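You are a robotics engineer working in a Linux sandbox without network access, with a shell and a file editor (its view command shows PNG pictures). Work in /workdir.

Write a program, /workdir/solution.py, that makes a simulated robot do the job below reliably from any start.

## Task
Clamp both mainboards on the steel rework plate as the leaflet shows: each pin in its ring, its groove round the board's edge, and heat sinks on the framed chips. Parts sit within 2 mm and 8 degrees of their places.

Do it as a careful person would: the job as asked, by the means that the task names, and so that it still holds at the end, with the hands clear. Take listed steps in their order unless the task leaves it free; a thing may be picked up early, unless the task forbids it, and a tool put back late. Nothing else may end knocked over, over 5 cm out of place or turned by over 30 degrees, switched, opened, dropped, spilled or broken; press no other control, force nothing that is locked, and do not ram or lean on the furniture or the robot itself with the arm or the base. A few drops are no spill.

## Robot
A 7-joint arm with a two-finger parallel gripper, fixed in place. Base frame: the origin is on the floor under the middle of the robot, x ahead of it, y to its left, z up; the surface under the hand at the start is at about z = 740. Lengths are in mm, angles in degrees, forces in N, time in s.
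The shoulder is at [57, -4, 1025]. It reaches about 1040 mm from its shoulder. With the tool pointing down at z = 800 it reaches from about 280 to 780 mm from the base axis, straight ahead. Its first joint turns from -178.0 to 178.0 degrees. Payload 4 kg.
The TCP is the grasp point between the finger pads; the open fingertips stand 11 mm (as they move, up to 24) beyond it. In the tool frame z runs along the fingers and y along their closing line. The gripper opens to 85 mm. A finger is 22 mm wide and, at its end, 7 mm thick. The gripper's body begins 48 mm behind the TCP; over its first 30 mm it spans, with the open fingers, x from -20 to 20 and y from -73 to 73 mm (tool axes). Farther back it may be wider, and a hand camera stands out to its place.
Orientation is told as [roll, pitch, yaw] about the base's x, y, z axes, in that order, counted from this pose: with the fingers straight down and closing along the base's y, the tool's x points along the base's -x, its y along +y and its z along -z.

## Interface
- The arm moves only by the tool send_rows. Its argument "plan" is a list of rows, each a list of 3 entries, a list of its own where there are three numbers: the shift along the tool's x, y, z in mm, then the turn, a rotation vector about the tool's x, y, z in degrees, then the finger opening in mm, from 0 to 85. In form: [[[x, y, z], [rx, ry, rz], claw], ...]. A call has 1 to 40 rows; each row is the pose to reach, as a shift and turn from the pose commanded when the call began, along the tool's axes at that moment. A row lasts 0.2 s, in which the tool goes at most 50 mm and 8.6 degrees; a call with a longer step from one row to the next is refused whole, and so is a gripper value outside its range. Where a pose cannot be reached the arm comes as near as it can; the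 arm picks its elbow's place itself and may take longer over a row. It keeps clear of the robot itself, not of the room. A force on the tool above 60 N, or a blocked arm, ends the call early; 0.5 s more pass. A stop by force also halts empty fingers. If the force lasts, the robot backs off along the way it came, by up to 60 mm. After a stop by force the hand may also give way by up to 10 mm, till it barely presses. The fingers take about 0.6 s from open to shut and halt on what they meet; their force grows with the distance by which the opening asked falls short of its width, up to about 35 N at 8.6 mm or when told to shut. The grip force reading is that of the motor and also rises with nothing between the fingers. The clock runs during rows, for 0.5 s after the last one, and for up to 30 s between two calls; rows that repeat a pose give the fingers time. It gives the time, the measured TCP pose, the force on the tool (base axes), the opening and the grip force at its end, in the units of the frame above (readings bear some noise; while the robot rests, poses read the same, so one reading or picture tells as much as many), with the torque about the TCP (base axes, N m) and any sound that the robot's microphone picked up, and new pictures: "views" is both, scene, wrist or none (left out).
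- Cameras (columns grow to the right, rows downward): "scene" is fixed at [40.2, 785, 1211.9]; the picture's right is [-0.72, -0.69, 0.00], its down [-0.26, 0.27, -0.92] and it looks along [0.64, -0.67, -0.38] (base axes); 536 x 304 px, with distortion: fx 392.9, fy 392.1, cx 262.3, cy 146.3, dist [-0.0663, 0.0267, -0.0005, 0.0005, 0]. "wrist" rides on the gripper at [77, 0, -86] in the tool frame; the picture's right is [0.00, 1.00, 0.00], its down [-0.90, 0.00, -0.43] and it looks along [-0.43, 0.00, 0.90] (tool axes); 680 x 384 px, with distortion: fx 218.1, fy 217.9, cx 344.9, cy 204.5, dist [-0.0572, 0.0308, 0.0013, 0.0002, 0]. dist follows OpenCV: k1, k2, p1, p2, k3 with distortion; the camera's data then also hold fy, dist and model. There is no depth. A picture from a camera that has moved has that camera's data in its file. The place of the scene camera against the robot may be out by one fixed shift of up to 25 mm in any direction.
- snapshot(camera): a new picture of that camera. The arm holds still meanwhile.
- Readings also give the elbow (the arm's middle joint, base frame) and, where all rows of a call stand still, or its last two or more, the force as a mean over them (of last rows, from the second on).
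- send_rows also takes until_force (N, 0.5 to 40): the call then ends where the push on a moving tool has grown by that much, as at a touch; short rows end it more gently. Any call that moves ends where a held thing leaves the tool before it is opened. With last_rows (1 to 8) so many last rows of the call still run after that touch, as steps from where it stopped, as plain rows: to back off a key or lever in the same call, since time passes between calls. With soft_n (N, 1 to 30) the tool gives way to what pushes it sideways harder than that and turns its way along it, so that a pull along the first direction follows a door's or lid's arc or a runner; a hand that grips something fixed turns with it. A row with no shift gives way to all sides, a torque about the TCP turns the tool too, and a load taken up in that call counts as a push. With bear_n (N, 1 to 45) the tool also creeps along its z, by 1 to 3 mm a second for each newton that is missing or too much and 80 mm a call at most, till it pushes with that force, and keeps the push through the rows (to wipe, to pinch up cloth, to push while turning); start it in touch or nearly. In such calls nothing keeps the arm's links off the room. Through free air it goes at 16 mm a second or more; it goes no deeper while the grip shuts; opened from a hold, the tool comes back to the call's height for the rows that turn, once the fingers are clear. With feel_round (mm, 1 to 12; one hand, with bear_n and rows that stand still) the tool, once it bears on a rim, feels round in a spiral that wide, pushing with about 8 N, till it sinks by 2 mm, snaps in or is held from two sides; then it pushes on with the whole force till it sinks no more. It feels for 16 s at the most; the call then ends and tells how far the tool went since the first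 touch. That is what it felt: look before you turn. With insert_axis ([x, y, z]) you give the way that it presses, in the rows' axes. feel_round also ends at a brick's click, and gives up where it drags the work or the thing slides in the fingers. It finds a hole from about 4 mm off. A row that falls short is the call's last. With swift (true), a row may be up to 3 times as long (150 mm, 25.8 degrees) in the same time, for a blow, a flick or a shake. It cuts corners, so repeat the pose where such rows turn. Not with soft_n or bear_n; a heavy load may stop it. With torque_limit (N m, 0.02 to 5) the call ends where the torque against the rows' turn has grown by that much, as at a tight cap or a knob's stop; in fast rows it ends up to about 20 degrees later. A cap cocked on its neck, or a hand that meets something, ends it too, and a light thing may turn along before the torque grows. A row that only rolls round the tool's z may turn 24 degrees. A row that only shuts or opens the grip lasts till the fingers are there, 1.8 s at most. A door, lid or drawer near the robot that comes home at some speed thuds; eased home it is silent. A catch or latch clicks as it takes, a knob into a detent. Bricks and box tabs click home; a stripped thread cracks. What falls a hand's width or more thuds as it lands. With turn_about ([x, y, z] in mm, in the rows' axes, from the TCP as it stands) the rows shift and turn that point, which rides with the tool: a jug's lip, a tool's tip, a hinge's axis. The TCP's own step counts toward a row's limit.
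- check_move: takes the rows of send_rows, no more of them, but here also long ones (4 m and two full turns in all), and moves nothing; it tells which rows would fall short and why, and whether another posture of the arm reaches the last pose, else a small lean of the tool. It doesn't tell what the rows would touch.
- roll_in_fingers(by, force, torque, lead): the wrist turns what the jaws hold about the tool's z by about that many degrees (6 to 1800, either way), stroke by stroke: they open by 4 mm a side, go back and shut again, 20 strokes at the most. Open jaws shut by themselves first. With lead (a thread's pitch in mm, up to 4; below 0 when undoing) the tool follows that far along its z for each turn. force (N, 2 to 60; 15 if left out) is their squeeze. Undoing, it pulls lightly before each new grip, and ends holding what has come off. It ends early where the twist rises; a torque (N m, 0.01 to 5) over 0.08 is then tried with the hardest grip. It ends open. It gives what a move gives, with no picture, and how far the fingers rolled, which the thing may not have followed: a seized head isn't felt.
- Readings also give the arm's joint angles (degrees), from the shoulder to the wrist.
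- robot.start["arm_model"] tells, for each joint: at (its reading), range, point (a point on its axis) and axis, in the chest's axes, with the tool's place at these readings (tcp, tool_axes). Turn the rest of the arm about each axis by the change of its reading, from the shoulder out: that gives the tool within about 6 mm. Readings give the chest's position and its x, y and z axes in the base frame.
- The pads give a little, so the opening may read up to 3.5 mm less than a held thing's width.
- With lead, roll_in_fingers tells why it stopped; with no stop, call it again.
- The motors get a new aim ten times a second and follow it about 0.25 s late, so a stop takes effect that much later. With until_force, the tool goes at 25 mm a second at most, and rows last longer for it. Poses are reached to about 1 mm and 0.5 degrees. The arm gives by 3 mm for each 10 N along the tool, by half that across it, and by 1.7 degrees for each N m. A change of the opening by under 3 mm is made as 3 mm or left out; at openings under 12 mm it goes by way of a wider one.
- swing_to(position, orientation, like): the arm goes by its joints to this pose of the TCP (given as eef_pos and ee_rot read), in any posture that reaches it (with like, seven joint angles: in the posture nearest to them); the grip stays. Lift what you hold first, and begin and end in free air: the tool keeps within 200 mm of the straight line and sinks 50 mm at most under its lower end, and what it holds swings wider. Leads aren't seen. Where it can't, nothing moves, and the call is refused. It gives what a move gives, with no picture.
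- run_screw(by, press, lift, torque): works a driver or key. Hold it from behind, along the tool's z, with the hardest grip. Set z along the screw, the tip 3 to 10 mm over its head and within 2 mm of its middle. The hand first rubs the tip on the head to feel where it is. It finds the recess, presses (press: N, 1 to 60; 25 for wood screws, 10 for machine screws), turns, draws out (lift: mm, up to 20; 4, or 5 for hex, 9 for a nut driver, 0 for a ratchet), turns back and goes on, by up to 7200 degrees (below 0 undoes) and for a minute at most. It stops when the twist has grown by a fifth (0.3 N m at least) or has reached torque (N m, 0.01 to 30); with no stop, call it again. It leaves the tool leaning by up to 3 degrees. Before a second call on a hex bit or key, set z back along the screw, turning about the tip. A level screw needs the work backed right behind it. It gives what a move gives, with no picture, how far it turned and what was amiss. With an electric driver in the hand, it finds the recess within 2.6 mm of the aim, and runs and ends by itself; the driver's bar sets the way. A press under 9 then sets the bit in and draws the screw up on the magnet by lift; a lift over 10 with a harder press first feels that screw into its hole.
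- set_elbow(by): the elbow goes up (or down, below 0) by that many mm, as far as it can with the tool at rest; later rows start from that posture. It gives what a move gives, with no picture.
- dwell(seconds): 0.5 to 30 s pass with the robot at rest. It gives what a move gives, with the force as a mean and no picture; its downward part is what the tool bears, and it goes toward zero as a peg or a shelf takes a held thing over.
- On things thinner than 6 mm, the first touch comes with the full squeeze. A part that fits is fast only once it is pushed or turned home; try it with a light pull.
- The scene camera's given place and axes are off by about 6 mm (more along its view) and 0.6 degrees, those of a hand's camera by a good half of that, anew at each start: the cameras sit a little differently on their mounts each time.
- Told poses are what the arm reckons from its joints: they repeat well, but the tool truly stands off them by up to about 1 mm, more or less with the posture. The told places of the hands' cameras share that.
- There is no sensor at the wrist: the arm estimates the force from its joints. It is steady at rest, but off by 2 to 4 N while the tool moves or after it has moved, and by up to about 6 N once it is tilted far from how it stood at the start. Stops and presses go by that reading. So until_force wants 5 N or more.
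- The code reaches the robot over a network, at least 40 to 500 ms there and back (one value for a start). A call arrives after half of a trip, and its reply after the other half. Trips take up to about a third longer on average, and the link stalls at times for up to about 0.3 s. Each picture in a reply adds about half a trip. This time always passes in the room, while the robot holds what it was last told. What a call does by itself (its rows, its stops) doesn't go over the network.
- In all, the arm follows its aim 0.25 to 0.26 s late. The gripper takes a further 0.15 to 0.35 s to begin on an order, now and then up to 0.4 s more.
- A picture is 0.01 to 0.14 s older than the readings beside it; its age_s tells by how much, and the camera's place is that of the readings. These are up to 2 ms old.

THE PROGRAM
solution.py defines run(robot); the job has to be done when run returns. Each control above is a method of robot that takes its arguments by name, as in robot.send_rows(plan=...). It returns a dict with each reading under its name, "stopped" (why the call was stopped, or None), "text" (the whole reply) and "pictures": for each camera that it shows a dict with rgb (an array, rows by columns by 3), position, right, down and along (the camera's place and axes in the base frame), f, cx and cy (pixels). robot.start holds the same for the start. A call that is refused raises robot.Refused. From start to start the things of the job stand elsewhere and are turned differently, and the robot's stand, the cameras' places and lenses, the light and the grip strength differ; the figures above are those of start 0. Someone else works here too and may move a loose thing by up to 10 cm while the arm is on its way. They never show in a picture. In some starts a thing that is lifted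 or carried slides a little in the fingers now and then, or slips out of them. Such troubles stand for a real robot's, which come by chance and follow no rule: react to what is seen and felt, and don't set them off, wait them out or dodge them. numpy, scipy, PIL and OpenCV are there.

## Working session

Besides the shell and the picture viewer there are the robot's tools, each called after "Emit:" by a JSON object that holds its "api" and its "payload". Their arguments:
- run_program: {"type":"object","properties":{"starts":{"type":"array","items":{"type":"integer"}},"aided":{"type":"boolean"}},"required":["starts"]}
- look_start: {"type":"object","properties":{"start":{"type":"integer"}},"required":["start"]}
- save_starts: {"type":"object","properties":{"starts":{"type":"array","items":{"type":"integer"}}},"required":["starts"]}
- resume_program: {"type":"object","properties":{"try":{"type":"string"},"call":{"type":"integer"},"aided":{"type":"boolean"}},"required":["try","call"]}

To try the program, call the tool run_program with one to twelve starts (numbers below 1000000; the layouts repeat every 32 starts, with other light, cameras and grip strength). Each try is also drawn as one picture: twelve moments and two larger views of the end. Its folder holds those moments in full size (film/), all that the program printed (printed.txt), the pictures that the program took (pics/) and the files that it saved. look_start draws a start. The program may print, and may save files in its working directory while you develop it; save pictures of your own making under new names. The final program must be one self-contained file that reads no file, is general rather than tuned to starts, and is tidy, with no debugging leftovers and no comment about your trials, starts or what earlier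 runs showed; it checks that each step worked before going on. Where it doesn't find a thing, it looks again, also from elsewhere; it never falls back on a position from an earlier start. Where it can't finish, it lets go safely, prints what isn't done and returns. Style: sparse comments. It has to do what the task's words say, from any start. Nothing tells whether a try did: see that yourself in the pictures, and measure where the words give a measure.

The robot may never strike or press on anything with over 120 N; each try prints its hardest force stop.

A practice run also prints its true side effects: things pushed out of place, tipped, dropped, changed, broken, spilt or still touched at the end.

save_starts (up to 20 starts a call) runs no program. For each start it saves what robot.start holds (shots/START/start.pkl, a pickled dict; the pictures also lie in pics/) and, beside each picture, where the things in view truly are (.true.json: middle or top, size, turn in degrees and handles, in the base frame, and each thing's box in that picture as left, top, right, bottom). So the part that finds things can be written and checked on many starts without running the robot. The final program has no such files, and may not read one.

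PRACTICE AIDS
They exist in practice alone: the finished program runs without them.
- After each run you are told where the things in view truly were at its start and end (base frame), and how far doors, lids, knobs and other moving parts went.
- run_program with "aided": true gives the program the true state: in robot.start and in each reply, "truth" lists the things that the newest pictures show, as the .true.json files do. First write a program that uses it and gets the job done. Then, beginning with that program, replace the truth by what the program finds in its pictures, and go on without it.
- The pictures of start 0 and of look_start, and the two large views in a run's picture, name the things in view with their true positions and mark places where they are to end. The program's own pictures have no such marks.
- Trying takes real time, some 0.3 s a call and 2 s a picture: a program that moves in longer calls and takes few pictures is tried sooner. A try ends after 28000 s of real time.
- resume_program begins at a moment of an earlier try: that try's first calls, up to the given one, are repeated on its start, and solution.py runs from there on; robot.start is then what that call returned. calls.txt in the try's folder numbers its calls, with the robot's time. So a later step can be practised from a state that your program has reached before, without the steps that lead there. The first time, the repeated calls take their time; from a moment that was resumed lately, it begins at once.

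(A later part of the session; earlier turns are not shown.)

```bash
cd /workdir && cat src/b_w_things.py
```

```text
BEVEL = 1.6
FIN_PITCH = 7 / 24
SEAT, RIM = 0.5, 1.7  # heights of a chip's top and of its frame over the middle of a board


@dataclass(eq=False)
class Kind:
    """A sort of thing. Its frame has the origin in its middle and z up; a heat sink's fins run along y."""
    colour: str
    family: str
    size: np.ndarray
    top: Lines

    @property
    def round(self):
        return self.family == "pin"

    @cache
    def hull(self, grown=0.0):
        x, y, z = self.size / 2 + grown
        if self.round:
            return np.array([rz(a) @ [x, 0, h] for a in range(0, 360, 10) for h in (-z, z)])
        return lattice([-x, x], [-y, y], [-z, z])

    def depth(self, R):
        """How far it reaches below its middle in that attitude."""
        return (self.hull() @ R[2]).max()

    def at_rest(self, R):
        """The nearest attitude in which it stays put on a level top."""
        up = R[2]
        if self.round and abs(up[2]) < 0.7:
            face = unit(up * [1, 1, 0])
        else:
            face = np.sign(up) * (np.arange(3) == (2 if self.round else abs(up).argmax()))
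        return align(R @ face, UP) @ R


@dataclass(eq=False)
class Thing:
    kind: Kind
    pose: Pose
    sure: bool = False
    failures: int = 0


@dataclass(eq=False)
class Place:
    """Where a thing belongs, in the plate's frame. A pin's x points away from its board."""
    name: str
    kind: Kind
    pose: Pose
    board: "Place" = None


def sink_kind(width):
    fins, along = width * FIN_PITCH * vec(-1.5, -0.5, 0.5, 1.5), width * np.linspace(-0.35, 0.35, 5)
    lines = [Lines.of(lattice(fins, along, [5.5]), vec(1, 0, 0), BRIGHT, width * FIN_PITCH / 2)]
    for s in (-1, 1):
        lines.append(Lines.of(lattice(np.r_[fins - 0.25, fins + 0.25], [s * width / 2], [5.5]), vec(0, -s, 0), WARM, 0.9, True))
        lines.append(Lines.of(lattice([s * width / 2], along, [5.5]), vec(-s, 0, 0), WARM, 0.9, True))
    return Kind("copper", "sink", vec(width, width, 11), Lines.join(lines))


PINS = {colour: Kind(colour, "pin", vec(15, 15, 16), Lines.ring(8 * UP, 3.65, WHITE, 1.8)) for colour in ("red", "blue", "yellow")}
LARGE, SMALL = sink_kind(16), sink_kind(11)
WARM_KINDS = [LARGE, SMALL, PINS["yellow"]]


def leaflet_steps():
    """The places, step by step as on the leaflet."""
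    layout = {"customer": ("grey", -55.4, [(-6, 15), (8, -20)],
                           [("yellow", 0, 15.75), ("blue", 0, -15.75), ("blue", 180, -2), ("red", 90, 6), ("red", 270, 4)]),
              "donor": ("green", 55.4, [(4, -16), (8, 21)], [("blue", 0, 6), ("blue", 180, 0), ("red", 90, -6), ("red", 270, -5)])}
    boards, pins, sinks = [], [], []
    for name, (colour, x, chips, rings) in layout.items():
        top = Lines.join([Lines.frame(vec(*chips[0], 1.46), (8.82, 8.82), 7, WHITE, 1.2),
                          Lines.frame(vec(*chips[1], 1.46), (6.33, 6.33), 5, WHITE, 1.2),
                          Lines.frame(-0.57 * UP, (22.42, 34.36), 12, TAN, 1.2)])
        board = Place(f"{name} board", Kind(colour, "board", vec(46, 70, 3.4), top), Pose(vec(x, 0, 5.7), np.eye(3)))
        boards.append([board])
        pins.append([Place(f"{tint} pin of the {name} board", PINS[tint],
                           Pose(vec(x, 0, 8) + rz(side) @ [38.7 if side % 180 else 27.07, along, 0], rz(side)), board)
                     for tint, side, along in rings])
        sinks.append([Place(f"{size} heat sink of the {name} board", kind, board.pose.shifted([*chip, SEAT + 5.5]), board)
                      for size, kind, chip in zip(("large", "small"), (LARGE, SMALL), chips)])
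    return boards + pins + sinks


STEPS = leaflet_steps()
PLACES = [place for step in STEPS for place in step]
BOARDS = [place for place in PLACES if place.kind.family == "board"]
PLATE_SIZE = vec(224, 136, 6)
RINGS = [Lines.ring(place.pose.p * [1, 1, 0], 8.67, {"red": RED, "blue": BLUE, "yellow": WARM}[place.kind.colour], 1.4)
         for place in PLACES if place.kind.round]
PLATE = Lines.join(RINGS + [Lines.frame(-0.15 * UP, (111.6, 67.67), 16, RED, 1.2, True)])
ATTITUDES = [rz(a) @ spin(b * axis) for a in range(0, 360, 15) for b in (0, 25, 45, 65, 90) for axis in (vec(1, 0, 0), vec(0.7, 0.7, 0))]
QUARTER_TURNS = Rotation.create_group("O").as_matrix().round()
FIRM = 1e-3


def painted(colour, rgb):
    """Where a picture shows a part of that colour, with its flanks, which mirror the mat."""
    r, g, b = np.moveaxis(rgb, -1, 0)
    if colour == "red":
        return (r > 1.35 * np.maximum(g, b) + 8) & (g < 1.25 * b + 8)
    if colour == "blue":
        return (b > 1.3 * g + 8) & (b > 1.35 * r)
    return (g > 1.13 * b + 3) & ((r > 0.9 * g) | (g < 80) | (b < 0.3 * g))


def tangent_planes(view, colour, point):
    """Planes through the camera that touch the outline of the part nearest to point, as normals and offsets."""
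    eye = view.camera.p
    distance, axes = np.linalg.norm(point - eye), align(-UP, unit(point - eye))
    span = np.arange(-27, 27.1, 0.3)
    flat = lattice(span, span, [0]).reshape(len(span), len(span), 3)
    rgb, seen = view.colours(point + flat @ axes.T)
    mask = opened(closed(painted(colour, cv2.GaussianBlur(rgb, (0, 0), 1.2)) & seen, 2), 4)
    _, labels, stats, middles = cv2.connectedComponentsWithStats(cv2.dilate(mask, disc(9)))
    off = np.linalg.norm(middles * 0.3 - 27, axis=1) + 100 * (stats[:, cv2.CC_STAT_AREA] < 1500)
    if off[1:].min(initial=100) > 15:
        return None
    region = (labels == 1 + off[1:].argmin()) & (mask > 0)
    ways = np.array([rz(a)[:, 0] for a in range(0, 360, 12)])
    reach = flat[region] @ ways.T
    whole = cv2.erode(seen.astype(np.uint8), disc(5))[region][reach.argmax(0)] > 0
    if whole.mean() < 0.5:
        return None
    normals = (ways + np.outer(reach.max(0) / distance, UP))[whole] @ axes.T
    normals /= np.linalg.norm(normals, axis=1, keepdims=True)
    return normals, normals @ eye


def fit_solid(kind, planes, attitudes, floor=None):
    """The pose in which the solid touches all the planes, and the miss. On a floor it may only turn about the upright."""
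    normals, offsets = map(np.concatenate, zip(*planes))
    inverse = np.linalg.pinv(normals)

    def room(R):
        return offsets - BEVEL - (normals @ R @ kind.hull(-BEVEL).T).max(1)

    def polish(R):
        def misses(x):
            rest = 0.002 * x[4:] if floor is None else [8 * (x[2] - floor - kind.depth(R)), 10 * x[4], 10 * x[5]]
            return np.r_[room(spin(x[4:]) @ R) - normals @ x[:3] - x[3], 3 * x[3], rest]

        start = np.r_[inverse @ room(R), np.zeros(4)]
        if floor is not None:
            start[2] = floor + kind.depth(R)
        found = least_squares(misses, start, loss="soft_l1", f_scale=0.4, x_scale=[1, 1, 1, 1, 8, 8, 8], max_nfev=25)
        return Pose(found.x[:3], spin(found.x[4:]) @ R), abs(found.fun).mean()

    likely = sorted(attitudes, key=lambda R: (room(R) - normals @ (inverse @ room(R))).std())[:3]
    return min(map(polish, likely), key=lambda x: x[1])


def facing(view, pose, normal):
    return unit(view.camera.p - pose.p) @ pose.R @ normal


def fin_evidence(kind, views, pose):
    """Positive where the faces that should show fins in that pose do."""
    width, total = kind.size[0], 0
    phase = np.linspace(-1.4375, 1.4375, 24)
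    x = phase * width * FIN_PITCH
    patches = [(UP, lattice(x, s * width * np.linspace(0.15, 0.38, 5), [5.5])) for s in (-1, 1)]
    patches += [(vec(0, s, 0), lattice(x, [s * width / 2], np.linspace(1.2, 4.2, 5))) for s in (-1, 1)]
    for view, (normal, points) in itertools.product(views, patches):
        profile = view.colours(pose(points).reshape(len(x), -1, 3))[0][..., 1].mean(1)
        ripple = profile - np.polyval(np.polyfit(x, profile, 2), x)
        swing = 2 * abs(ripple @ np.exp(2j * np.pi * phase)) / (profile + 10).sum()
        square_on = facing(view, pose, normal)
        total += np.clip(4 * (square_on - 0.45), 0, 1) * np.clip(12 * (1.01 - square_on), 0.3, 1) * (min(swing, 0.2) - 0.05)
    return 4 * total


def head_evidence(kind, views, pose):
    """Positive where the pin's white ring and its groove lie as in that pose."""
    total = 0
    rim = np.array([rz(a) @ [7, 0, 0] for a in range(0, 360, 10)])
    for view in views:
        end_on = facing(view, pose, UP)
        if end_on > 0.45:
            total += kind.top.fit([view], pose, [1, 1, FIRM, FIRM, FIRM, FIRM])[1] - 0.4
        if abs(end_on) < 0.6:
            side = rim[facing(view, pose, rim.T) > -1]
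            head, groove = (np.ptp(view.colours(pose([side + z * UP]))[0], axis=-1).mean() for z in (3.5, -3.5))
            total += (head - groove) / (head + groove + 10)
    return total


def recognise(colour, views, point, floors):
    """The small part near point, and by how much its top is told from its other faces. None if no part fits."""
    outlines = [(view, tangent_planes(view, colour, point)) for view in views]
    views, planes = [v for v, x in outlines if x], [x for _, x in outlines if x]
    if len(views) < 2:
        return None, 0
    kinds = WARM_KINDS if colour in ("copper", "yellow") else [PINS[colour]]
    kind, pose, miss = min(((kind, *fit_solid(kind, planes, ATTITUDES)) for kind in kinds), key=lambda x: x[2])
    if miss > 0.8:
        return None, 0
    R = kind.at_rest(pose.R)
    foot = pose.p[2] - kind.depth(R)
    floor = min(floors(pose.p), key=lambda z: abs(z + 1 - foot))
    floor = floor if abs(floor + 1 - foot) < 3.5 else foot
    level, level_miss = fit_solid(kind, planes, [R], floor)
    if level_miss < 1.3 * miss + 0.1 or turn_between(R, pose.R) < 11:
        pose = Pose(level.p, kind.at_rest(level.R)).at_height(floor + kind.depth(R))
    evidence = head_evidence if kind.round else fin_evidence
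    turns = [np.eye(3), spin([180, 0, 0])] if kind.round else [Q for Q in QUARTER_TURNS if np.allclose(abs(Q) @ kind.size, kind.size)]
    ranked = sorted(((evidence(kind, views, pose.turned(Q)), pose.R @ Q) for Q in turns), key=lambda x: -x[0])
    score, R = ranked[0]
    rival = next(s for s, other in ranked if other[:, 2] @ R[:, 2] < 0.5 or abs(other[:, 1] @ R[:, 1]) < 0.5)
    if kind.round and abs(R[2, 2]) < 0.99:
        R = R @ rz(heading(R[2]))
    note("   recognise", colour, kind.size[0], pose.p, "up", R[:, 2], "miss %.2f/%.2f margin %.2f views %d" % (miss, level_miss, score - rival, len(views)))  # dev
    return Thing(kind, Pose(pose.p, R), True), score - rival


def recognise_board(kind, views, point, heights):
    """The board near point, sought in the first view and then fitted to all. None if it isn't there."""
    tries = [kind.top.search(views[:1], Pose(vec(*point[:2], z), np.eye(3)), 10, 1, range(0, 360, 3)) for z in heights]
    pose = max(tries, key=lambda x: x[1])[0]
    pose = kind.top.fit(views[:1], pose, [1, 1, 2, 3, 3, 2])[0]
    sight = views[0].camera.p - pose.p
    shifts = np.outer(np.arange(-8, 8, 0.4), sight / sight[2])
    pose, share = kind.top.fit(views, pose.shifted(shifts[kind.top.scores(views[1:], pose, shifts).argmax()]), [1, 1, 1, 2, 2, 2])
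    note("   board", kind.colour, [round(x[1], 2) for x in tries], pose.p, "yaw %.1f tilt %.1f share %.2f" % (pose.yaw, pose.tilt, share))  # dev
    height = min(heights, key=lambda z: abs(z - pose.p[2]))
    if pose.tilt < 2 and abs(height - pose.p[2]) < 1.5:
        pose = pose.levelled().at_height(height)
    return Thing(kind, pose, True) if share > 0.45 else None


def in_sight(thing, view):
    """Whether the view shows the thing where it is thought to be."""
    kind = thing.kind
    if kind.family == "board":
        return kind.top.fit([view], thing.pose, [1, 1, 1, FIRM, FIRM, 1])[1] > 0.4
    planes = tangent_planes(view, kind.colour, thing.pose.p)
    if planes is None:
        return False
    normals, offsets = planes
    miss = np.median(abs(offsets - BEVEL - (normals @ thing.pose(kind.hull(-BEVEL)).T).max(1)))
    note("   in sight %.2f" % miss)  # dev
    return miss < 1.5
```

```bash
cd /workdir && cat src/b_x_site.py src/c_arm.py
```

```text
class Chart:
    """The table top at height z as seen from above, blended from several views."""
    CELL = 1.5

    def __init__(self, views, z):
        xs, ys = np.arange(250, 960, self.CELL), np.arange(-750, 750, self.CELL)
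        self.points = lattice(xs, ys, [z]).reshape(len(xs), len(ys), 3)
        total, weights = 0, 1e-12
        for view in views:
            rgb, seen = view.colours(self.points)
            sight = view.camera.p - self.points
            weight = (seen * (sight[..., 2] / np.linalg.norm(sight, axis=2)) ** 12)[..., None]
            total, weights = total + rgb * weight, weights + weight
        self.rgb = (total / weights).astype(np.float32)

    def blobs(self, mask, least, most=np.inf):
        """Masks of the patches with an area in that range, the largest first."""
        _, labels, stats, _ = cv2.connectedComponentsWithStats(mask)
        areas = stats[1:, cv2.CC_STAT_AREA] * self.CELL ** 2
        return [labels == i + 1 for i in np.argsort(-areas) if least < areas[i] < most]

    def rectangle(self, blob):
        """Pose and size of the rectangle round a patch, with its x along the longer side."""
        middle, size, angle = cv2.minAreaRect(self.points[blob][:, :2].astype(np.float32))
        return Pose(vec(*middle, self.points[0, 0, 2]), rz(angle + 90 * (size[0] < size[1]))), vec(max(size), min(size))


@dataclass
class Box:
    pose: Pose
    half: np.ndarray
    round: bool = False
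    bevel: float = 0.0

    def gap(self, points):
        q = abs(self.pose.local(points))
        if self.round:
            q[..., 0], q[..., 1] = np.hypot(q[..., 0], q[..., 1]), 0
        q -= self.half - self.bevel
        return np.linalg.norm(np.maximum(q, 0), axis=-1) + np.minimum(q.max(-1), 0) - self.bevel

    def covers(self, points, grown=0.0):
        return (abs(self.pose.local(points)[..., :2]) < self.half[:2] + grown).all(-1)


class Site:
    """What is known of the work place. Placed things are kept in the plate's frame."""

    def __init__(self):
        self.level = 752.0  # top of the plate, until it is felt
        self.mat = self.leaflet = self.plate = None
        self.loose, self.placed, self.stands = [], {}, []

    @property
    def table(self):
        return self.level - 12

    @property
    def travel_level(self):
        return self.level + 26

    def things(self):
        return self.loose + [Thing(place.kind, self.plate @ pose, True) for place, pose in self.placed.items()]

    def target(self, place):
        """Where a thing is to go, in the plate's frame. A heat sink goes by its board."""
        if place.kind.family == "sink":
            return self.placed[place.board] @ place.board.pose.inverse() @ place.pose
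        return place.pose

    def nearly_placed(self, thing):
        return thing.sure and any(place.kind is thing.kind and np.linalg.norm(self.plate(place.pose.p) - thing.pose.p) < 6 for place in PLACES)

    def tops(self):
        """The mat, the plate with its pads, and the boards' stands."""
        pads = [Box(self.plate.shifted(self.plate.R @ board.pose.p * [1, 1, 0]), vec(14, 24, 4)) for board in BOARDS]
        return [self.mat, Box(self.plate.shifted(-3 * UP), PLATE_SIZE / 2), *pads, *self.stands]

    def floors(self, point):
        """The heights on which a thing near that point may rest."""
        boards = [Box(t.pose.shifted(-UP), t.kind.size / 2) for t in self.things() if t.kind.family == "board"]
        near = vec(*point[:2], self.level) + lattice([-3, 3], [-3, 3], [0])
        heights = [np.where(box.covers(near), box.pose.p[2] + box.half[2], self.table) for box in self.tops() + boards]
        return set(np.max(heights, axis=0))

    def obstacles(self, but=None):
        def bounds(thing):
            if thing.sure:
                return Box(thing.pose, thing.kind.size / 2, thing.kind.round, 3 * thing.kind.round)
            return Box(thing.pose, vec(42, 42, 6) if thing.kind.family == "board" else vec(12, 12, 9), True)

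        return [self.leaflet] + [bounds(thing) for thing in self.things() if thing is not but]

    def marks(self):
        """The lines of the plate and of what is on it, less those that are covered."""
        lines = PLATE
        for place in filter(self.placed.get, PLACES):
            pose, kind = self.placed[place], place.kind
            covered = Box(pose, kind.size / 2 + [0, 0, 50], kind.round).gap(lines.points) < (2 if kind.family == "sink" else 3.5)
            lines = Lines.join([lines.only(~covered), kind.top.moved(pose)])
        return lines

    def small_things(self, but=None):
        return [thing for thing in self.things() if thing.sure and thing.kind.family != "board" and thing is not but]

    def find_mat(self, views):
        chart = Chart(views, self.level - 6)
        blobs = chart.blobs(closed(opened(teal(chart.rgb), 1), 3), 8000)
        if not blobs:
            raise Failed("the mat is not in sight")
        pose, size = chart.rectangle(np.any(blobs, axis=0))
        self.mat = Box(Pose(pose.p - 3 * UP, rz(wrap(pose.yaw + 90, 180))), vec(*size[::-1], 6) / 2)

    def find_leaflet(self, views):
        """The leaflet's foot is a long bright step behind the mat. Where it doesn't show, all behind the mat is kept clear."""
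        depth, along = self.mat.half[0] + np.arange(8, 80), np.arange(-450, 450, 3.0)
        best, foot, half = 0, self.mat.pose.nudged([depth[0], 0, -3, 0, 0, 0]), 450
        for angle in np.arange(-4, 4.1, 0.25) if views else ():
            frame = self.mat.pose.turned(rz(angle)).at_height(self.table)
            shots = [view.colours(frame(lattice(depth, along, [0])).reshape(len(depth), -1, 3)) for view in views]
            grey = sum(rgb.min(-1) * seen for rgb, seen in shots) / (sum(seen for _, seen in shots) + 1e-6) + 10
            step = np.log(grey[4:] / grey[:-4])
            totals = np.clip(step, -0.1, 0.25).sum(1)
            bright = np.flatnonzero(median_filter(step[totals.argmax()], 7) > 0.08)
            span = along[max(np.split(bright, np.flatnonzero(np.diff(bright) > 10) + 1), key=len)]
            if totals.max() > best and len(span) > 110:
                best, half = totals.max(), max(np.ptp(span) / 2, 212) + 5
                foot = frame.nudged([depth[totals.argmax() + 2], (span[0] + span[-1]) / 2, 0, 0, 0, 0])
        self.leaflet = Box(foot.turned(spin([0, 30, 0])).nudged([150, 0, 100, 0, 0, 0]), vec(150, half, 215))
        note("leaflet", self.mat.pose.local(foot.p), foot.yaw, half, "mat", self.mat.pose.p, self.mat.pose.yaw, self.mat.half)  # dev

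    def work_area(self, chart):
        return self.mat.covers(chart.points, 170) & (self.leaflet.gap(chart.points * [1, 1, 0] + self.table * UP) > 1)

    def find_plate(self, views):
        chart = Chart(views, self.level)
        rgb = cv2.blur(chart.rgb, (3, 3))
        plain = abs(rgb[..., 0] - rgb[..., 1]) < 0.25 * rgb[..., 1]
        steel = plain & self.mat.covers(chart.points, 60) & self.work_area(chart) & (rgb.max(-1) < 85)
        steel |= ~teal(rgb) & self.mat.covers(chart.points, -8)
        found = []
        for blob in chart.blobs(opened(closed(steel, 2), 30), 18000, 40000):
            pose = chart.rectangle(blob)[0]
            view = max(views, key=lambda v: v.sees(v.project(pose(PLATE.points))).mean() / np.linalg.norm(v.camera.p - pose.p))
            found += [self.marks().search([view], pose.turned(rz(flip)), 9, 1, np.arange(-4, 4.1)) for flip in (0, 180)]
        note("plate", [(x.p, round(x.yaw, 1), round(s, 2)) for x, s in found])  # dev
        pose, score = max(found, key=lambda x: x[1], default=(None, 0))
        if score < 0.12:
            raise Failed("the plate is not in sight")
        self.plate = pose

    def sight_plate(self, view):
        """The plate's pose as this view alone has it, before the camera is calibrated; None if too few rings show."""
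        found = [(ring.points.mean(0), *ring.search([view], self.plate, 11, 0.8)) for ring in RINGS]
        found = [(point, view.project(pose(point))) for point, pose, score in found if score > 0.45]
        if len(found) < 5:
            return None
        points, pixels = map(np.array, zip(*found))
        x = least_squares(lambda x: np.r_[np.ravel(view.project(self.plate.nudged(x)(points)) - pixels), 0.1 * x[:3], x[3:]], np.zeros(6), loss="soft_l1").x
        pose, share = Lines.join(RINGS).fit([view], self.plate.nudged(x), [2, 2, 2, 1, 1, 1])
        return pose if share > 0.6 else None

    def calibrate(self, views):
        """Finds how the camera sits on its mount, so that views from all round agree on the plate."""
        mount, plate = views[0].mount, self.plate.at_height(self.level)
        sights = [(view, pose.inverse() @ view.camera) for view in views if (pose := self.sight_plate(view))]
        if len(sights) < 4:
            raise Failed("too few of the plate's rings are in sight")

        def misses(x):
            poses = [plate.nudged(x[:6] * [1, 1, 0, 1, 1, 1]).inverse() @ view.told.nudged(x[6:]) @ camera.inverse() for view, camera in sights]
            return np.r_[np.ravel([np.r_[pose.p / 0.2, rotvec(pose.R) / 0.06] for pose in poses]), x[2:5] / 0.15, x[6:9] / 5, x[9:] / 0.5]

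        x = least_squares(misses, np.r_[np.zeros(6), mount]).x
        mount[:], self.plate = x[6:], plate.nudged(x[:6]).levelled()
        note("calibrate", len(sights), mount, self.plate.p, self.plate.yaw, x[3:5], "rms", np.sqrt((misses(x)[:-9].reshape(-1, 6) ** 2).mean(0)) * np.repeat([0.2, 0.06], 3))  # dev

    def track_plate(self, views, held=()):
        """Follows small moves of the plate; gives its pose as these views have it."""
        views, marks = [view.without(held) for view in views], self.marks()
        guess = marks.search(views, self.plate, 4.2, 0.6, (-1, 0, 1))[0]
        pose, share = marks.fit(views, guess, [2, 2, 0.7, 0.12, 0.12, 1])
        note("   plate moved", self.plate.local(pose.p), rotvec(self.plate.R.T @ pose.R), "share %.2f" % share)  # dev
        if share < 0.3:
            raise Failed("the plate is not where it was")
        self.plate = pose.levelled().at_height(self.level)
        return pose

    def find_loose(self, views):
        chart = Chart(views, self.level + 3)
        area = self.work_area(chart)
        self.loose = self.find_boards(chart, area) + self.find_parts(chart, area)

    def find_boards(self, chart, area):
        """Boards are broad patches of fine grain."""
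        green = chart.rgb[..., 1]
        grain = cv2.blur(abs(cv2.GaussianBlur(green, (0, 0), 0.6) - cv2.GaussianBlur(green, (0, 0), 1.5)), (3, 3))
        grain = np.where(area & ~teal(chart.rgb), np.minimum(grain - np.median(grain[teal(chart.rgb)]), 2.5), -1)
        for board in self.placed.keys() & BOARDS:
            grain[Box(self.plate @ board.pose, board.kind.size / 2).covers(chart.points, 4)] = -1
        grain = cv2.filter2D(grain, -1, disc(14) / disc(14).sum())
        _, g, b = np.moveaxis(cv2.blur(chart.rgb, (21, 21)), -1, 0)
        found = []
        for kind in (board.kind for board in BOARDS if board not in self.placed):
            score = grain * ((g > 1.13 * b) == (kind.colour == "green"))
            blobs = chart.blobs((score > max(0.88 * score.max(), 1)).astype(np.uint8), 0)
            found += [Thing(kind, Pose(chart.points[blob].mean(0), np.eye(3))) for blob in blobs[:2]]
            note("   boards", kind.colour, [(chart.points[x].mean(0), score[x].max().round(2)) for x in chart.blobs((score > 1).astype(np.uint8), 0)])  # dev
        return found

    def find_parts(self, chart, area):
        """Pins and heat sinks are small patches of strong colour."""
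        rgb = cv2.blur(chart.rgb, (3, 3))
        hue, saturation, value = np.moveaxis(cv2.cvtColor(rgb, cv2.COLOR_RGB2HSV), -1, 0)
        gaudy = area & (saturation > 0.22) & (saturation * value > 36) & ((hue < 70) | (hue > 207))
        for place in self.placed.keys() - BOARDS:
            gaudy &= np.linalg.norm((chart.points - self.plate(self.placed[place].p))[..., :2], axis=-1) > 14
        found = []
        for blob in chart.blobs(opened(gaudy, 2), 50, 900):
            tint, point = np.median(wrap(hue[blob])), chart.points[blob].mean(0)
            if tint < 11:
                kind = PINS["blue" if tint < -80 else "red"]
            elif tint > 39 and np.median(saturation[blob]) > 0.42:
                kind = PINS["yellow"]
            else:
                kind = LARGE if blob.sum() * chart.CELL ** 2 > 215 else SMALL
            found.append(Thing(kind, Pose(vec(*point[:2], max(self.floors(point)) + 8), np.eye(3))))
            note("   blob", kind.colour, kind.size[0], point[:2].round(), round(tint), blob.sum() * 2.25, "%.2f" % np.median(saturation[blob]))  # dev
        return found


@cache
def hand_points(opening):
    """Points on the outside of the hand, in the tool frame."""
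    tip, half = tip_length(opening), opening / 2
    finger = np.vstack([
        lattice(np.linspace(-9, 9, 5), [half, half + 3.5, half + 7], [tip]),
        lattice([-11, 11], [half, half + 7], tip - vec(2, 8, 14, 20, 28, 37)),
        lattice([-7, 0, 7], [half + 12], tip - vec(5, 10, 20, 30)),
        lattice([-14, 0, 14], [half + 8, half + 24], [tip - 38]),
        lattice([-20, 0, 20], [10, 30, 50 + half / 2], [-35, -48, -78])])
    round_ = np.radians(np.arange(0, 360, 30))
    wrist = np.vstack([np.c_[46 * np.cos(round_), 46 * np.sin(round_), np.full(12, z)] for z in (-80, -130, -200, -310)])
    camera = np.vstack([lattice([x], np.linspace(-26, 26, 5), [z]) for x, z in ((58, -92), (79, -82), (100, -73), (110, -100))])
    return np.vstack([finger, finger * [1, -1, 1], wrist, camera])


class Arm:
    """Moves the tool along checked paths and keeps the commanded pose."""

    def __init__(self, robot):
        self.robot = robot
        model = robot.start["arm_model"]
        joints = np.array(model["point"]) + robot.start["chest position"]
        tcp = np.array(model["tcp"]) + robot.start["chest position"]
        self.shoulder = vec(*joints[0, :2], joints[1, 2])
        self.upper, self.fore, self.hand = np.linalg.norm(np.diff([joints[1], joints[3], joints[5], tcp], axis=0), axis=1)
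        self.read(robot.start)
        self.aim, self.claw = self.pose, 85.0

    def read(self, reply):
        self.reply = reply
        self.pose = Pose(vec(*reply["eef_pos"]), Rotation.from_euler("xyz", reply["ee_rot"], degrees=True).as_matrix() @ TOOL_DOWN)
        self.opening = reply["opening"]

    def joints(self, pose):
        """Joint angles with the elbow straight up, or None where they lack a margin to their limits."""
        w = pose.p - self.hand * pose.R[:, 2] - self.shoulder
        d = np.linalg.norm(w)
        bend = np.degrees(np.arccos(np.clip((d * d - self.upper ** 2 - self.fore ** 2) / (2 * self.upper * self.fore), -1, 1)))
        if not 19 < bend < 138:
            return None
        lift = np.degrees(np.arccos(w[2] / d) - np.arcsin(self.fore * np.sin(np.radians(bend)) / d))
        M = (rz(heading(w)) @ spin([0, lift + bend, 0])).T @ pose.R
        q = vec(heading(w), lift, 0, bend, -heading(M[:, 2]), angle_between(M[:, 2], UP), wrap(heading(M[2]), 360))
        return q if abs(q[4]) < 130 and 14 < q[5] < 110 and abs(q[6]) < 158 else None

    @staticmethod
    def line(a, b, long_way=False, step=45.0):
        """Poses from a (left out) to b, with lean and yaw changing evenly."""
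        leans = [align(-UP, x.R[:, 2]) for x in (a, b)]
        yaws = [heading((lean.T @ x.R @ TOOL_DOWN)[:, 0]) for lean, x in zip(leans, (a, b))]
        la, lb = map(rotvec, leans)
        turn = wrap(yaws[1] - yaws[0])
        if long_way:
            turn -= np.copysign(360, turn)
        n = int(np.ceil(max(np.linalg.norm(b.p - a.p) / step, (abs(turn) + np.linalg.norm(lb - la)) / 7.8, 1e-6)))
        return [Pose(a.p + t * (b.p - a.p), spin(la + t * (lb - la)) @ rz(yaws[0] + t * turn) @ TOOL_DOWN)
                for t in np.arange(1, n + 1) / n]

    def route(self, a, b, free):
        """A path from a to b that the joints can follow and on which free(pose) holds."""
        def via(x, rise, pull):
            out = x.p[:2] - self.shoulder[:2]
            inner = vec(*(self.shoulder[:2] + out * (1 - pull + pull * 500 / np.linalg.norm(out))), x.p[2] + rise)
            return Pose(inner, x.R)

        def upright(x):
            return Pose(x.p, align(x.R[:, 2], -UP) @ x.R)

        detours = [([a], [b])]
        for rise, pull in ((15, 0.3), (30, 0.6), (40, 1.0)):
            detours.append(([a, via(a, rise, pull)], [via(b, rise, pull), b]))
        va, vb = via(a, 50, 1.0), via(b, 50, 1.0)
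        detours.append(([a, va, upright(va)], [upright(vb), vb, b]))
        for (head, tail), long_way in itertools.product(detours, (False, True)):
            stops = head + tail
            path = [x for i in range(len(stops) - 1) for x in self.line(stops[i], stops[i + 1], long_way and i == len(head) - 1)]
            q = [self.joints(x) for x in path]
            if any(x is None for x in q[1:]):
                continue
            q = [x for x in [self.joints(a)] + q if x is not None]
            if np.abs(np.diff(q, axis=0)).max(initial=0) < 40 and all(free(x) for x in path[:-1]):
                return path
        return None

    def follow(self, path, claw=None, look=False, **options):
        """Runs along the poses; returns False if a force ended the move early."""
        self.claw = self.claw if claw is None else float(np.clip(claw, 0, 85))
        while path:
            start, rows = self.aim, []
            for x in path[:40]:
                rel = start.inverse() @ x
                if np.linalg.norm(rotvec(rel.R)) > 165:
                    break
                rows.append([rel.p.tolist(), rotvec(rel.R).tolist(), self.claw])
            last, part, path = path[len(rows) - 1], path[:len(rows)], path[len(rows):]
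            self.read(self.robot.send_rows(plan=rows, views="wrist" if look and not path else "none", **options))
            if self.reply["stopped"] or np.linalg.norm(self.pose.p - last.p) > 6:
                passed = [x for a, b in zip([start] + part, part) for x in [a] + self.line(a, b, step=0.2)]
                nearest = min(passed, key=lambda x: np.linalg.norm(x.p - self.pose.p))
                on_path = np.linalg.norm(nearest.p - self.pose.p) < 1.5 and turn_between(nearest.R, self.pose.R) < 1
                self.aim = nearest if on_path else self.pose
                return False
            self.aim = last
        if "until_force" not in options:
            lag = self.aim.inverse() @ self.pose
            self.aim = self.aim.nudged(0.25 * np.r_[lag.p, rotvec(lag.R)])
        return True

    def swing(self, goal):
        euler = Rotation.from_matrix(goal.R @ TOOL_DOWN).as_euler("xyz", degrees=True)
        self.read(self.robot.swing_to(position=goal.p.tolist(), orientation=euler.tolist(), like=self.joints(goal).tolist()))
        self.aim = goal if np.linalg.norm(self.pose.p - goal.p) < 4 else self.pose
```

```bash
cd /workdir && cat src/d_plan.py
```

```text
@dataclass(eq=False)
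class Grip:
    """The tool's pose in a thing's frame, and the width between the pads."""
    tool: Pose
    width: int

    @staticmethod
    def of(kind, R, reach, shift=0.0):
        """The grip whose fingertips pass the thing's middle by reach."""
        width = round(np.ptp(kind.hull() @ R[:, 1]))
        return Grip(Pose(R @ [shift, 0, reach - tip_length(width)], R), width)


@dataclass
class Plan:
    """From one pose of a thing to another, with the fingers' spare width at both."""
    grip: Grip
    start: Pose
    start_spare: int
    end: Pose
    end_spare: int


# By family: the sides to grip from with their costs, the tool's leans, and the fingertips' reaches.
GRIPS = {"board": ({90: 0, 270: 0, 0: 5, 180: 5}, range(-20, 21, 4), (4.6, 3.7, 2.7, 1.9, 1.0)),
         "pin": ({0: 0, 180: 0, 90: 8, 270: 8}, range(-20, 21, 5), (-0.5, -2, -3.5)),
         "sink": ({90: 0, 270: 0, 0: 1, 180: 1}, (0,), (-0.5, -1.5, -2.3))}
SYMMETRY = {"board": 360, "pin": 15, "sink": 180}


class Planner:
    """Chooses grips and viewpoints that the arm can reach without touching anything."""

    def __init__(self, arm, site):
        self.arm, self.site = arm, site

    def bearing(self, point):
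        return heading(point - self.arm.shoulder)

    def hover(self, hand, solid):
        """The hand drawn up between its fingers until the solid (in the tool frame) is at travel level."""
        out = unit(UP - hand.R[2, 1] * hand.R[:, 1])
        return hand.shifted(out * max(self.site.travel_level + 2 - hand(solid)[:, 2].min(), 0) / out[2])

    def free(self, hand, solid):
        points = hand(solid)
        margin = np.clip(-0.08 * solid[:, 2], 0, None)
        return points[:, 2].min() > self.site.travel_level - 3 and (self.site.leaflet.gap(points) - margin).min() > 2

    def reachable(self, hand):
        return all(self.arm.joints(hand.shifted(rise * UP)) is not None for rise in (0, 40))

    def effort(self, hand, before):
        """The wrist's turn from before to hand, and more where it ends near its stop."""
        a, b = (wrap(x.yaw - self.bearing(x.p)) for x in (hand, before))
        return abs(a - b) + 3 * max(abs(a) - 120, 0)

    def room(self, hand, width, boxes, spares):
        """The most spare width that the fingers may have, and their gaps to the boxes and to the floor."""
        def gap(opening, solids):
            local = hand_points(opening)
            points, margin = hand(local), np.clip(-0.08 * local[:, 2], 0, None)
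            return min((x - margin).min() for x in [points[:, 2] - self.site.table] * (solids is tops) + [s.gap(points) for s in solids])

        tops = self.site.tops()
        boxes = [box for box in boxes if box is self.site.leaflet or box.gap(hand.p) < 170]
        shut, floor = gap(width, boxes), gap(width, tops)
        for spare in spares:
            wide, wide_floor = gap(width + spare, boxes), gap(width + spare, tops)
            if wide > min(shut - 0.1, 1.5) and wide_floor > min(floor - 0.1, 1.5):
                break
        return spare, min(shut, wide), min(floor, wide_floor)

    def take(self, thing, pose, grip, boxes, margin):
        """The fingers' spare width for taking the thing with that grip, or None where it can't be done."""
        hand = pose @ grip.tool
        if not self.reachable(hand):
            return None
        spare, gap, floor = self.room(hand, grip.width, boxes, (12, 8, 5, 3))
        flat = thing.kind.family == "board" and margin < 1
        return spare if gap > margin and floor > (-1 if flat else 0.8) else None

    def direct(self, thing, place):
        """A plan that takes the thing straight to its place, or None."""
        kind, boxes, end = thing.kind, self.site.obstacles(thing), self.site.plate @ self.site.target(place)
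        (sides, leans, reaches), options = GRIPS[kind.family], []
        for side, lean, reach in itertools.product(sides, leans, reaches):
            grip = Grip.of(kind, rz(side) @ spin([0, lean, 0]) @ TOOL_DOWN, reach)
            hand = end @ grip.tool
            if self.reachable(hand):
                spare, gap, floor = self.room(hand, grip.width, boxes, (8, 5, 3, 2))
                cost = sides[side] + 0.6 * abs(lean) + 2 * (reaches[0] - reach) + 15 * max(0.8 - gap, 0)
                if floor > 1 and gap > -2:
                    options.append((cost, gap, grip, spare))
        best_gap = max((x[1] for x in options), default=0)
        starts = [thing.pose.turned(rz(a)) for a in range(0, 360, SYMMETRY[kind.family])]
        ways = [(cost + 0.02 * (self.effort(start @ grip.tool, self.arm.aim) + self.effort(end @ grip.tool, start @ grip.tool)),
                 start, grip, spare) for cost, gap, grip, spare in options if gap > min(best_gap - 0.15, 0.4) for start in starts]
        ways.sort(key=lambda x: x[0])
        for margin in (1.5, 0.5, min(best_gap - 1, 0)) if self.site.nearly_placed(thing) else (1.5, 0.5):
            for _, start, grip, end_spare in ways:
                if spare := self.take(thing, start, grip, boxes, margin):
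                    return Plan(grip, start, spare, end, end_spare)
        return None

    def free_spots(self, thing):
        """Clear spots on the mat in easy reach, the nearest first."""
        site = self.site
        x, y = site.mat.half[:2] - 35
        spots = site.mat.pose(lattice(np.arange(-x, x, 15), np.arange(-y, y, 15), [3]))
        room = np.min([box.gap(spots) for box in site.obstacles(thing) + site.tops()[1:]], axis=0)
        out = np.linalg.norm((spots - self.arm.shoulder)[:, :2], axis=1)
        cost = 12 * np.maximum(60 - room, 0) + 3 * np.maximum(abs(out - 500) - 70, 0) + 0.3 * np.linalg.norm(spots - thing.pose.p, axis=1)
        return [spots[i] for i in np.argsort(cost)[:30:6] if room[i] > 22]

    def restage(self, thing):
        """A plan that sets a small part on a clear spot, turned as far toward upright as one move allows, or None."""
        kind, boxes, spots = thing.kind, self.site.obstacles(thing), self.free_spots(thing)
        on_end = kind.round and abs(thing.pose.R[2, 2]) > 0.7
        sides = [rz(a) for a in range(0, 360, 30 if on_end else 90)] + [spin([a, 0, 0]) for a in (90, -90)]
        ways = []
        for side, lean in itertools.product(sides, range(-180, 180, 5)):
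            R = side @ spin([0, lean, 0]) @ TOOL_DOWN
            slant = angle_between(thing.pose.R @ R[:, 2], -UP)
            if slant > 52:
                continue
            grips = [(3 * abs(shift) - 4 * reach, Grip.of(kind, R, reach, shift)) for reach in (4, 2.5, 1, -0.5, -2) for shift in (0, -6, 6)]
            for tilt in range(-50, 51, 5):
                attitude = spin([0, tilt, 0]) @ TOOL_DOWN @ R.T
                rest = kind.at_rest(attitude)
                if (fall := turn_between(attitude, rest)) < 27:
                    cost = 2 * angle_between(rest[:, 2], UP) + 1.2 * fall + 0.25 * (slant + abs(tilt))
                    ways += [(cost + extra, grip, attitude) for extra, grip in grips]
        ways.sort(key=lambda x: x[0])
        take = cache(lambda grip, margin: self.take(thing, thing.pose, grip, boxes, margin))
        for margin, (_, grip, attitude) in itertools.product((1.5, 0.2, -1), ways):
            if take(grip, margin) and (end := self.set_down(kind, grip, attitude, spots, boxes, thing.pose @ grip.tool)):
                return Plan(grip, thing.pose, take(grip, margin), end, 10)
        return None

    def set_down(self, kind, grip, attitude, spots, boxes, before):
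        """A pose of that attitude on one of the spots in which the hand can let go of the thing, or None."""
        for spot in spots:
            ends = [Pose(spot + kind.depth(attitude) * UP, rz(yaw) @ attitude) for yaw in range(0, 360, 20)]
            ends = [end for end in ends if self.reachable(end @ grip.tool)]
            for end in sorted(ends, key=lambda x: self.effort(x @ grip.tool, before) + abs(self.arm.joints(x @ grip.tool)[4]))[:5]:
                _, gap, floor = self.room(end @ grip.tool, grip.width, boxes, (10,))
                if floor < 1.2:
                    break
                if gap > 6:
                    return end
        return None

    def viewpoints(self, point, slant, earlier, solid):
        """Poses from which the camera sees the point closely, at about that slant and unlike the earlier views, the best first."""
        bearing, found = self.bearing(point), []
        seen = [unit(point - view.camera.p) for view in earlier]
        angles = [(8, 0), (38, 0)] + [(ahead, side) for ahead in (2, 18) for side in (-46, -33, 33, 46)]
        yaws = [self.arm.aim.yaw - 180] + [bearing + a for a in range(45, 316, 30)]
        for yaw, tilt in itertools.product(yaws, (0, 10, 20, 30)):
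            R = tool(yaw, tilt, bearing)
            height = self.site.travel_level + 2 - ((solid - CAMERA) @ R[2]).min() - point[2]
            for ahead, side in angles:
                sight = unit(R @ [-np.tan(np.radians(ahead)), np.tan(np.radians(side)), 1])
                if sight[2] < -0.5:
                    hand = Pose(point + sight * height / sight[2] - R @ CAMERA, R)
                    novelty = min([angle_between(sight, x) for x in seen] + [62])
                    travel = 0.08 * self.effort(hand, self.arm.aim) + 0.02 * np.linalg.norm(hand.p - self.arm.aim.p)
                    found.append((travel + 0.4 * tilt + 0.1 * ahead + 1.2 * abs(angle_between(sight, -UP) - slant) - novelty, hand))
        return [hand for _, hand in sorted(found, key=lambda x: x[0])]
```

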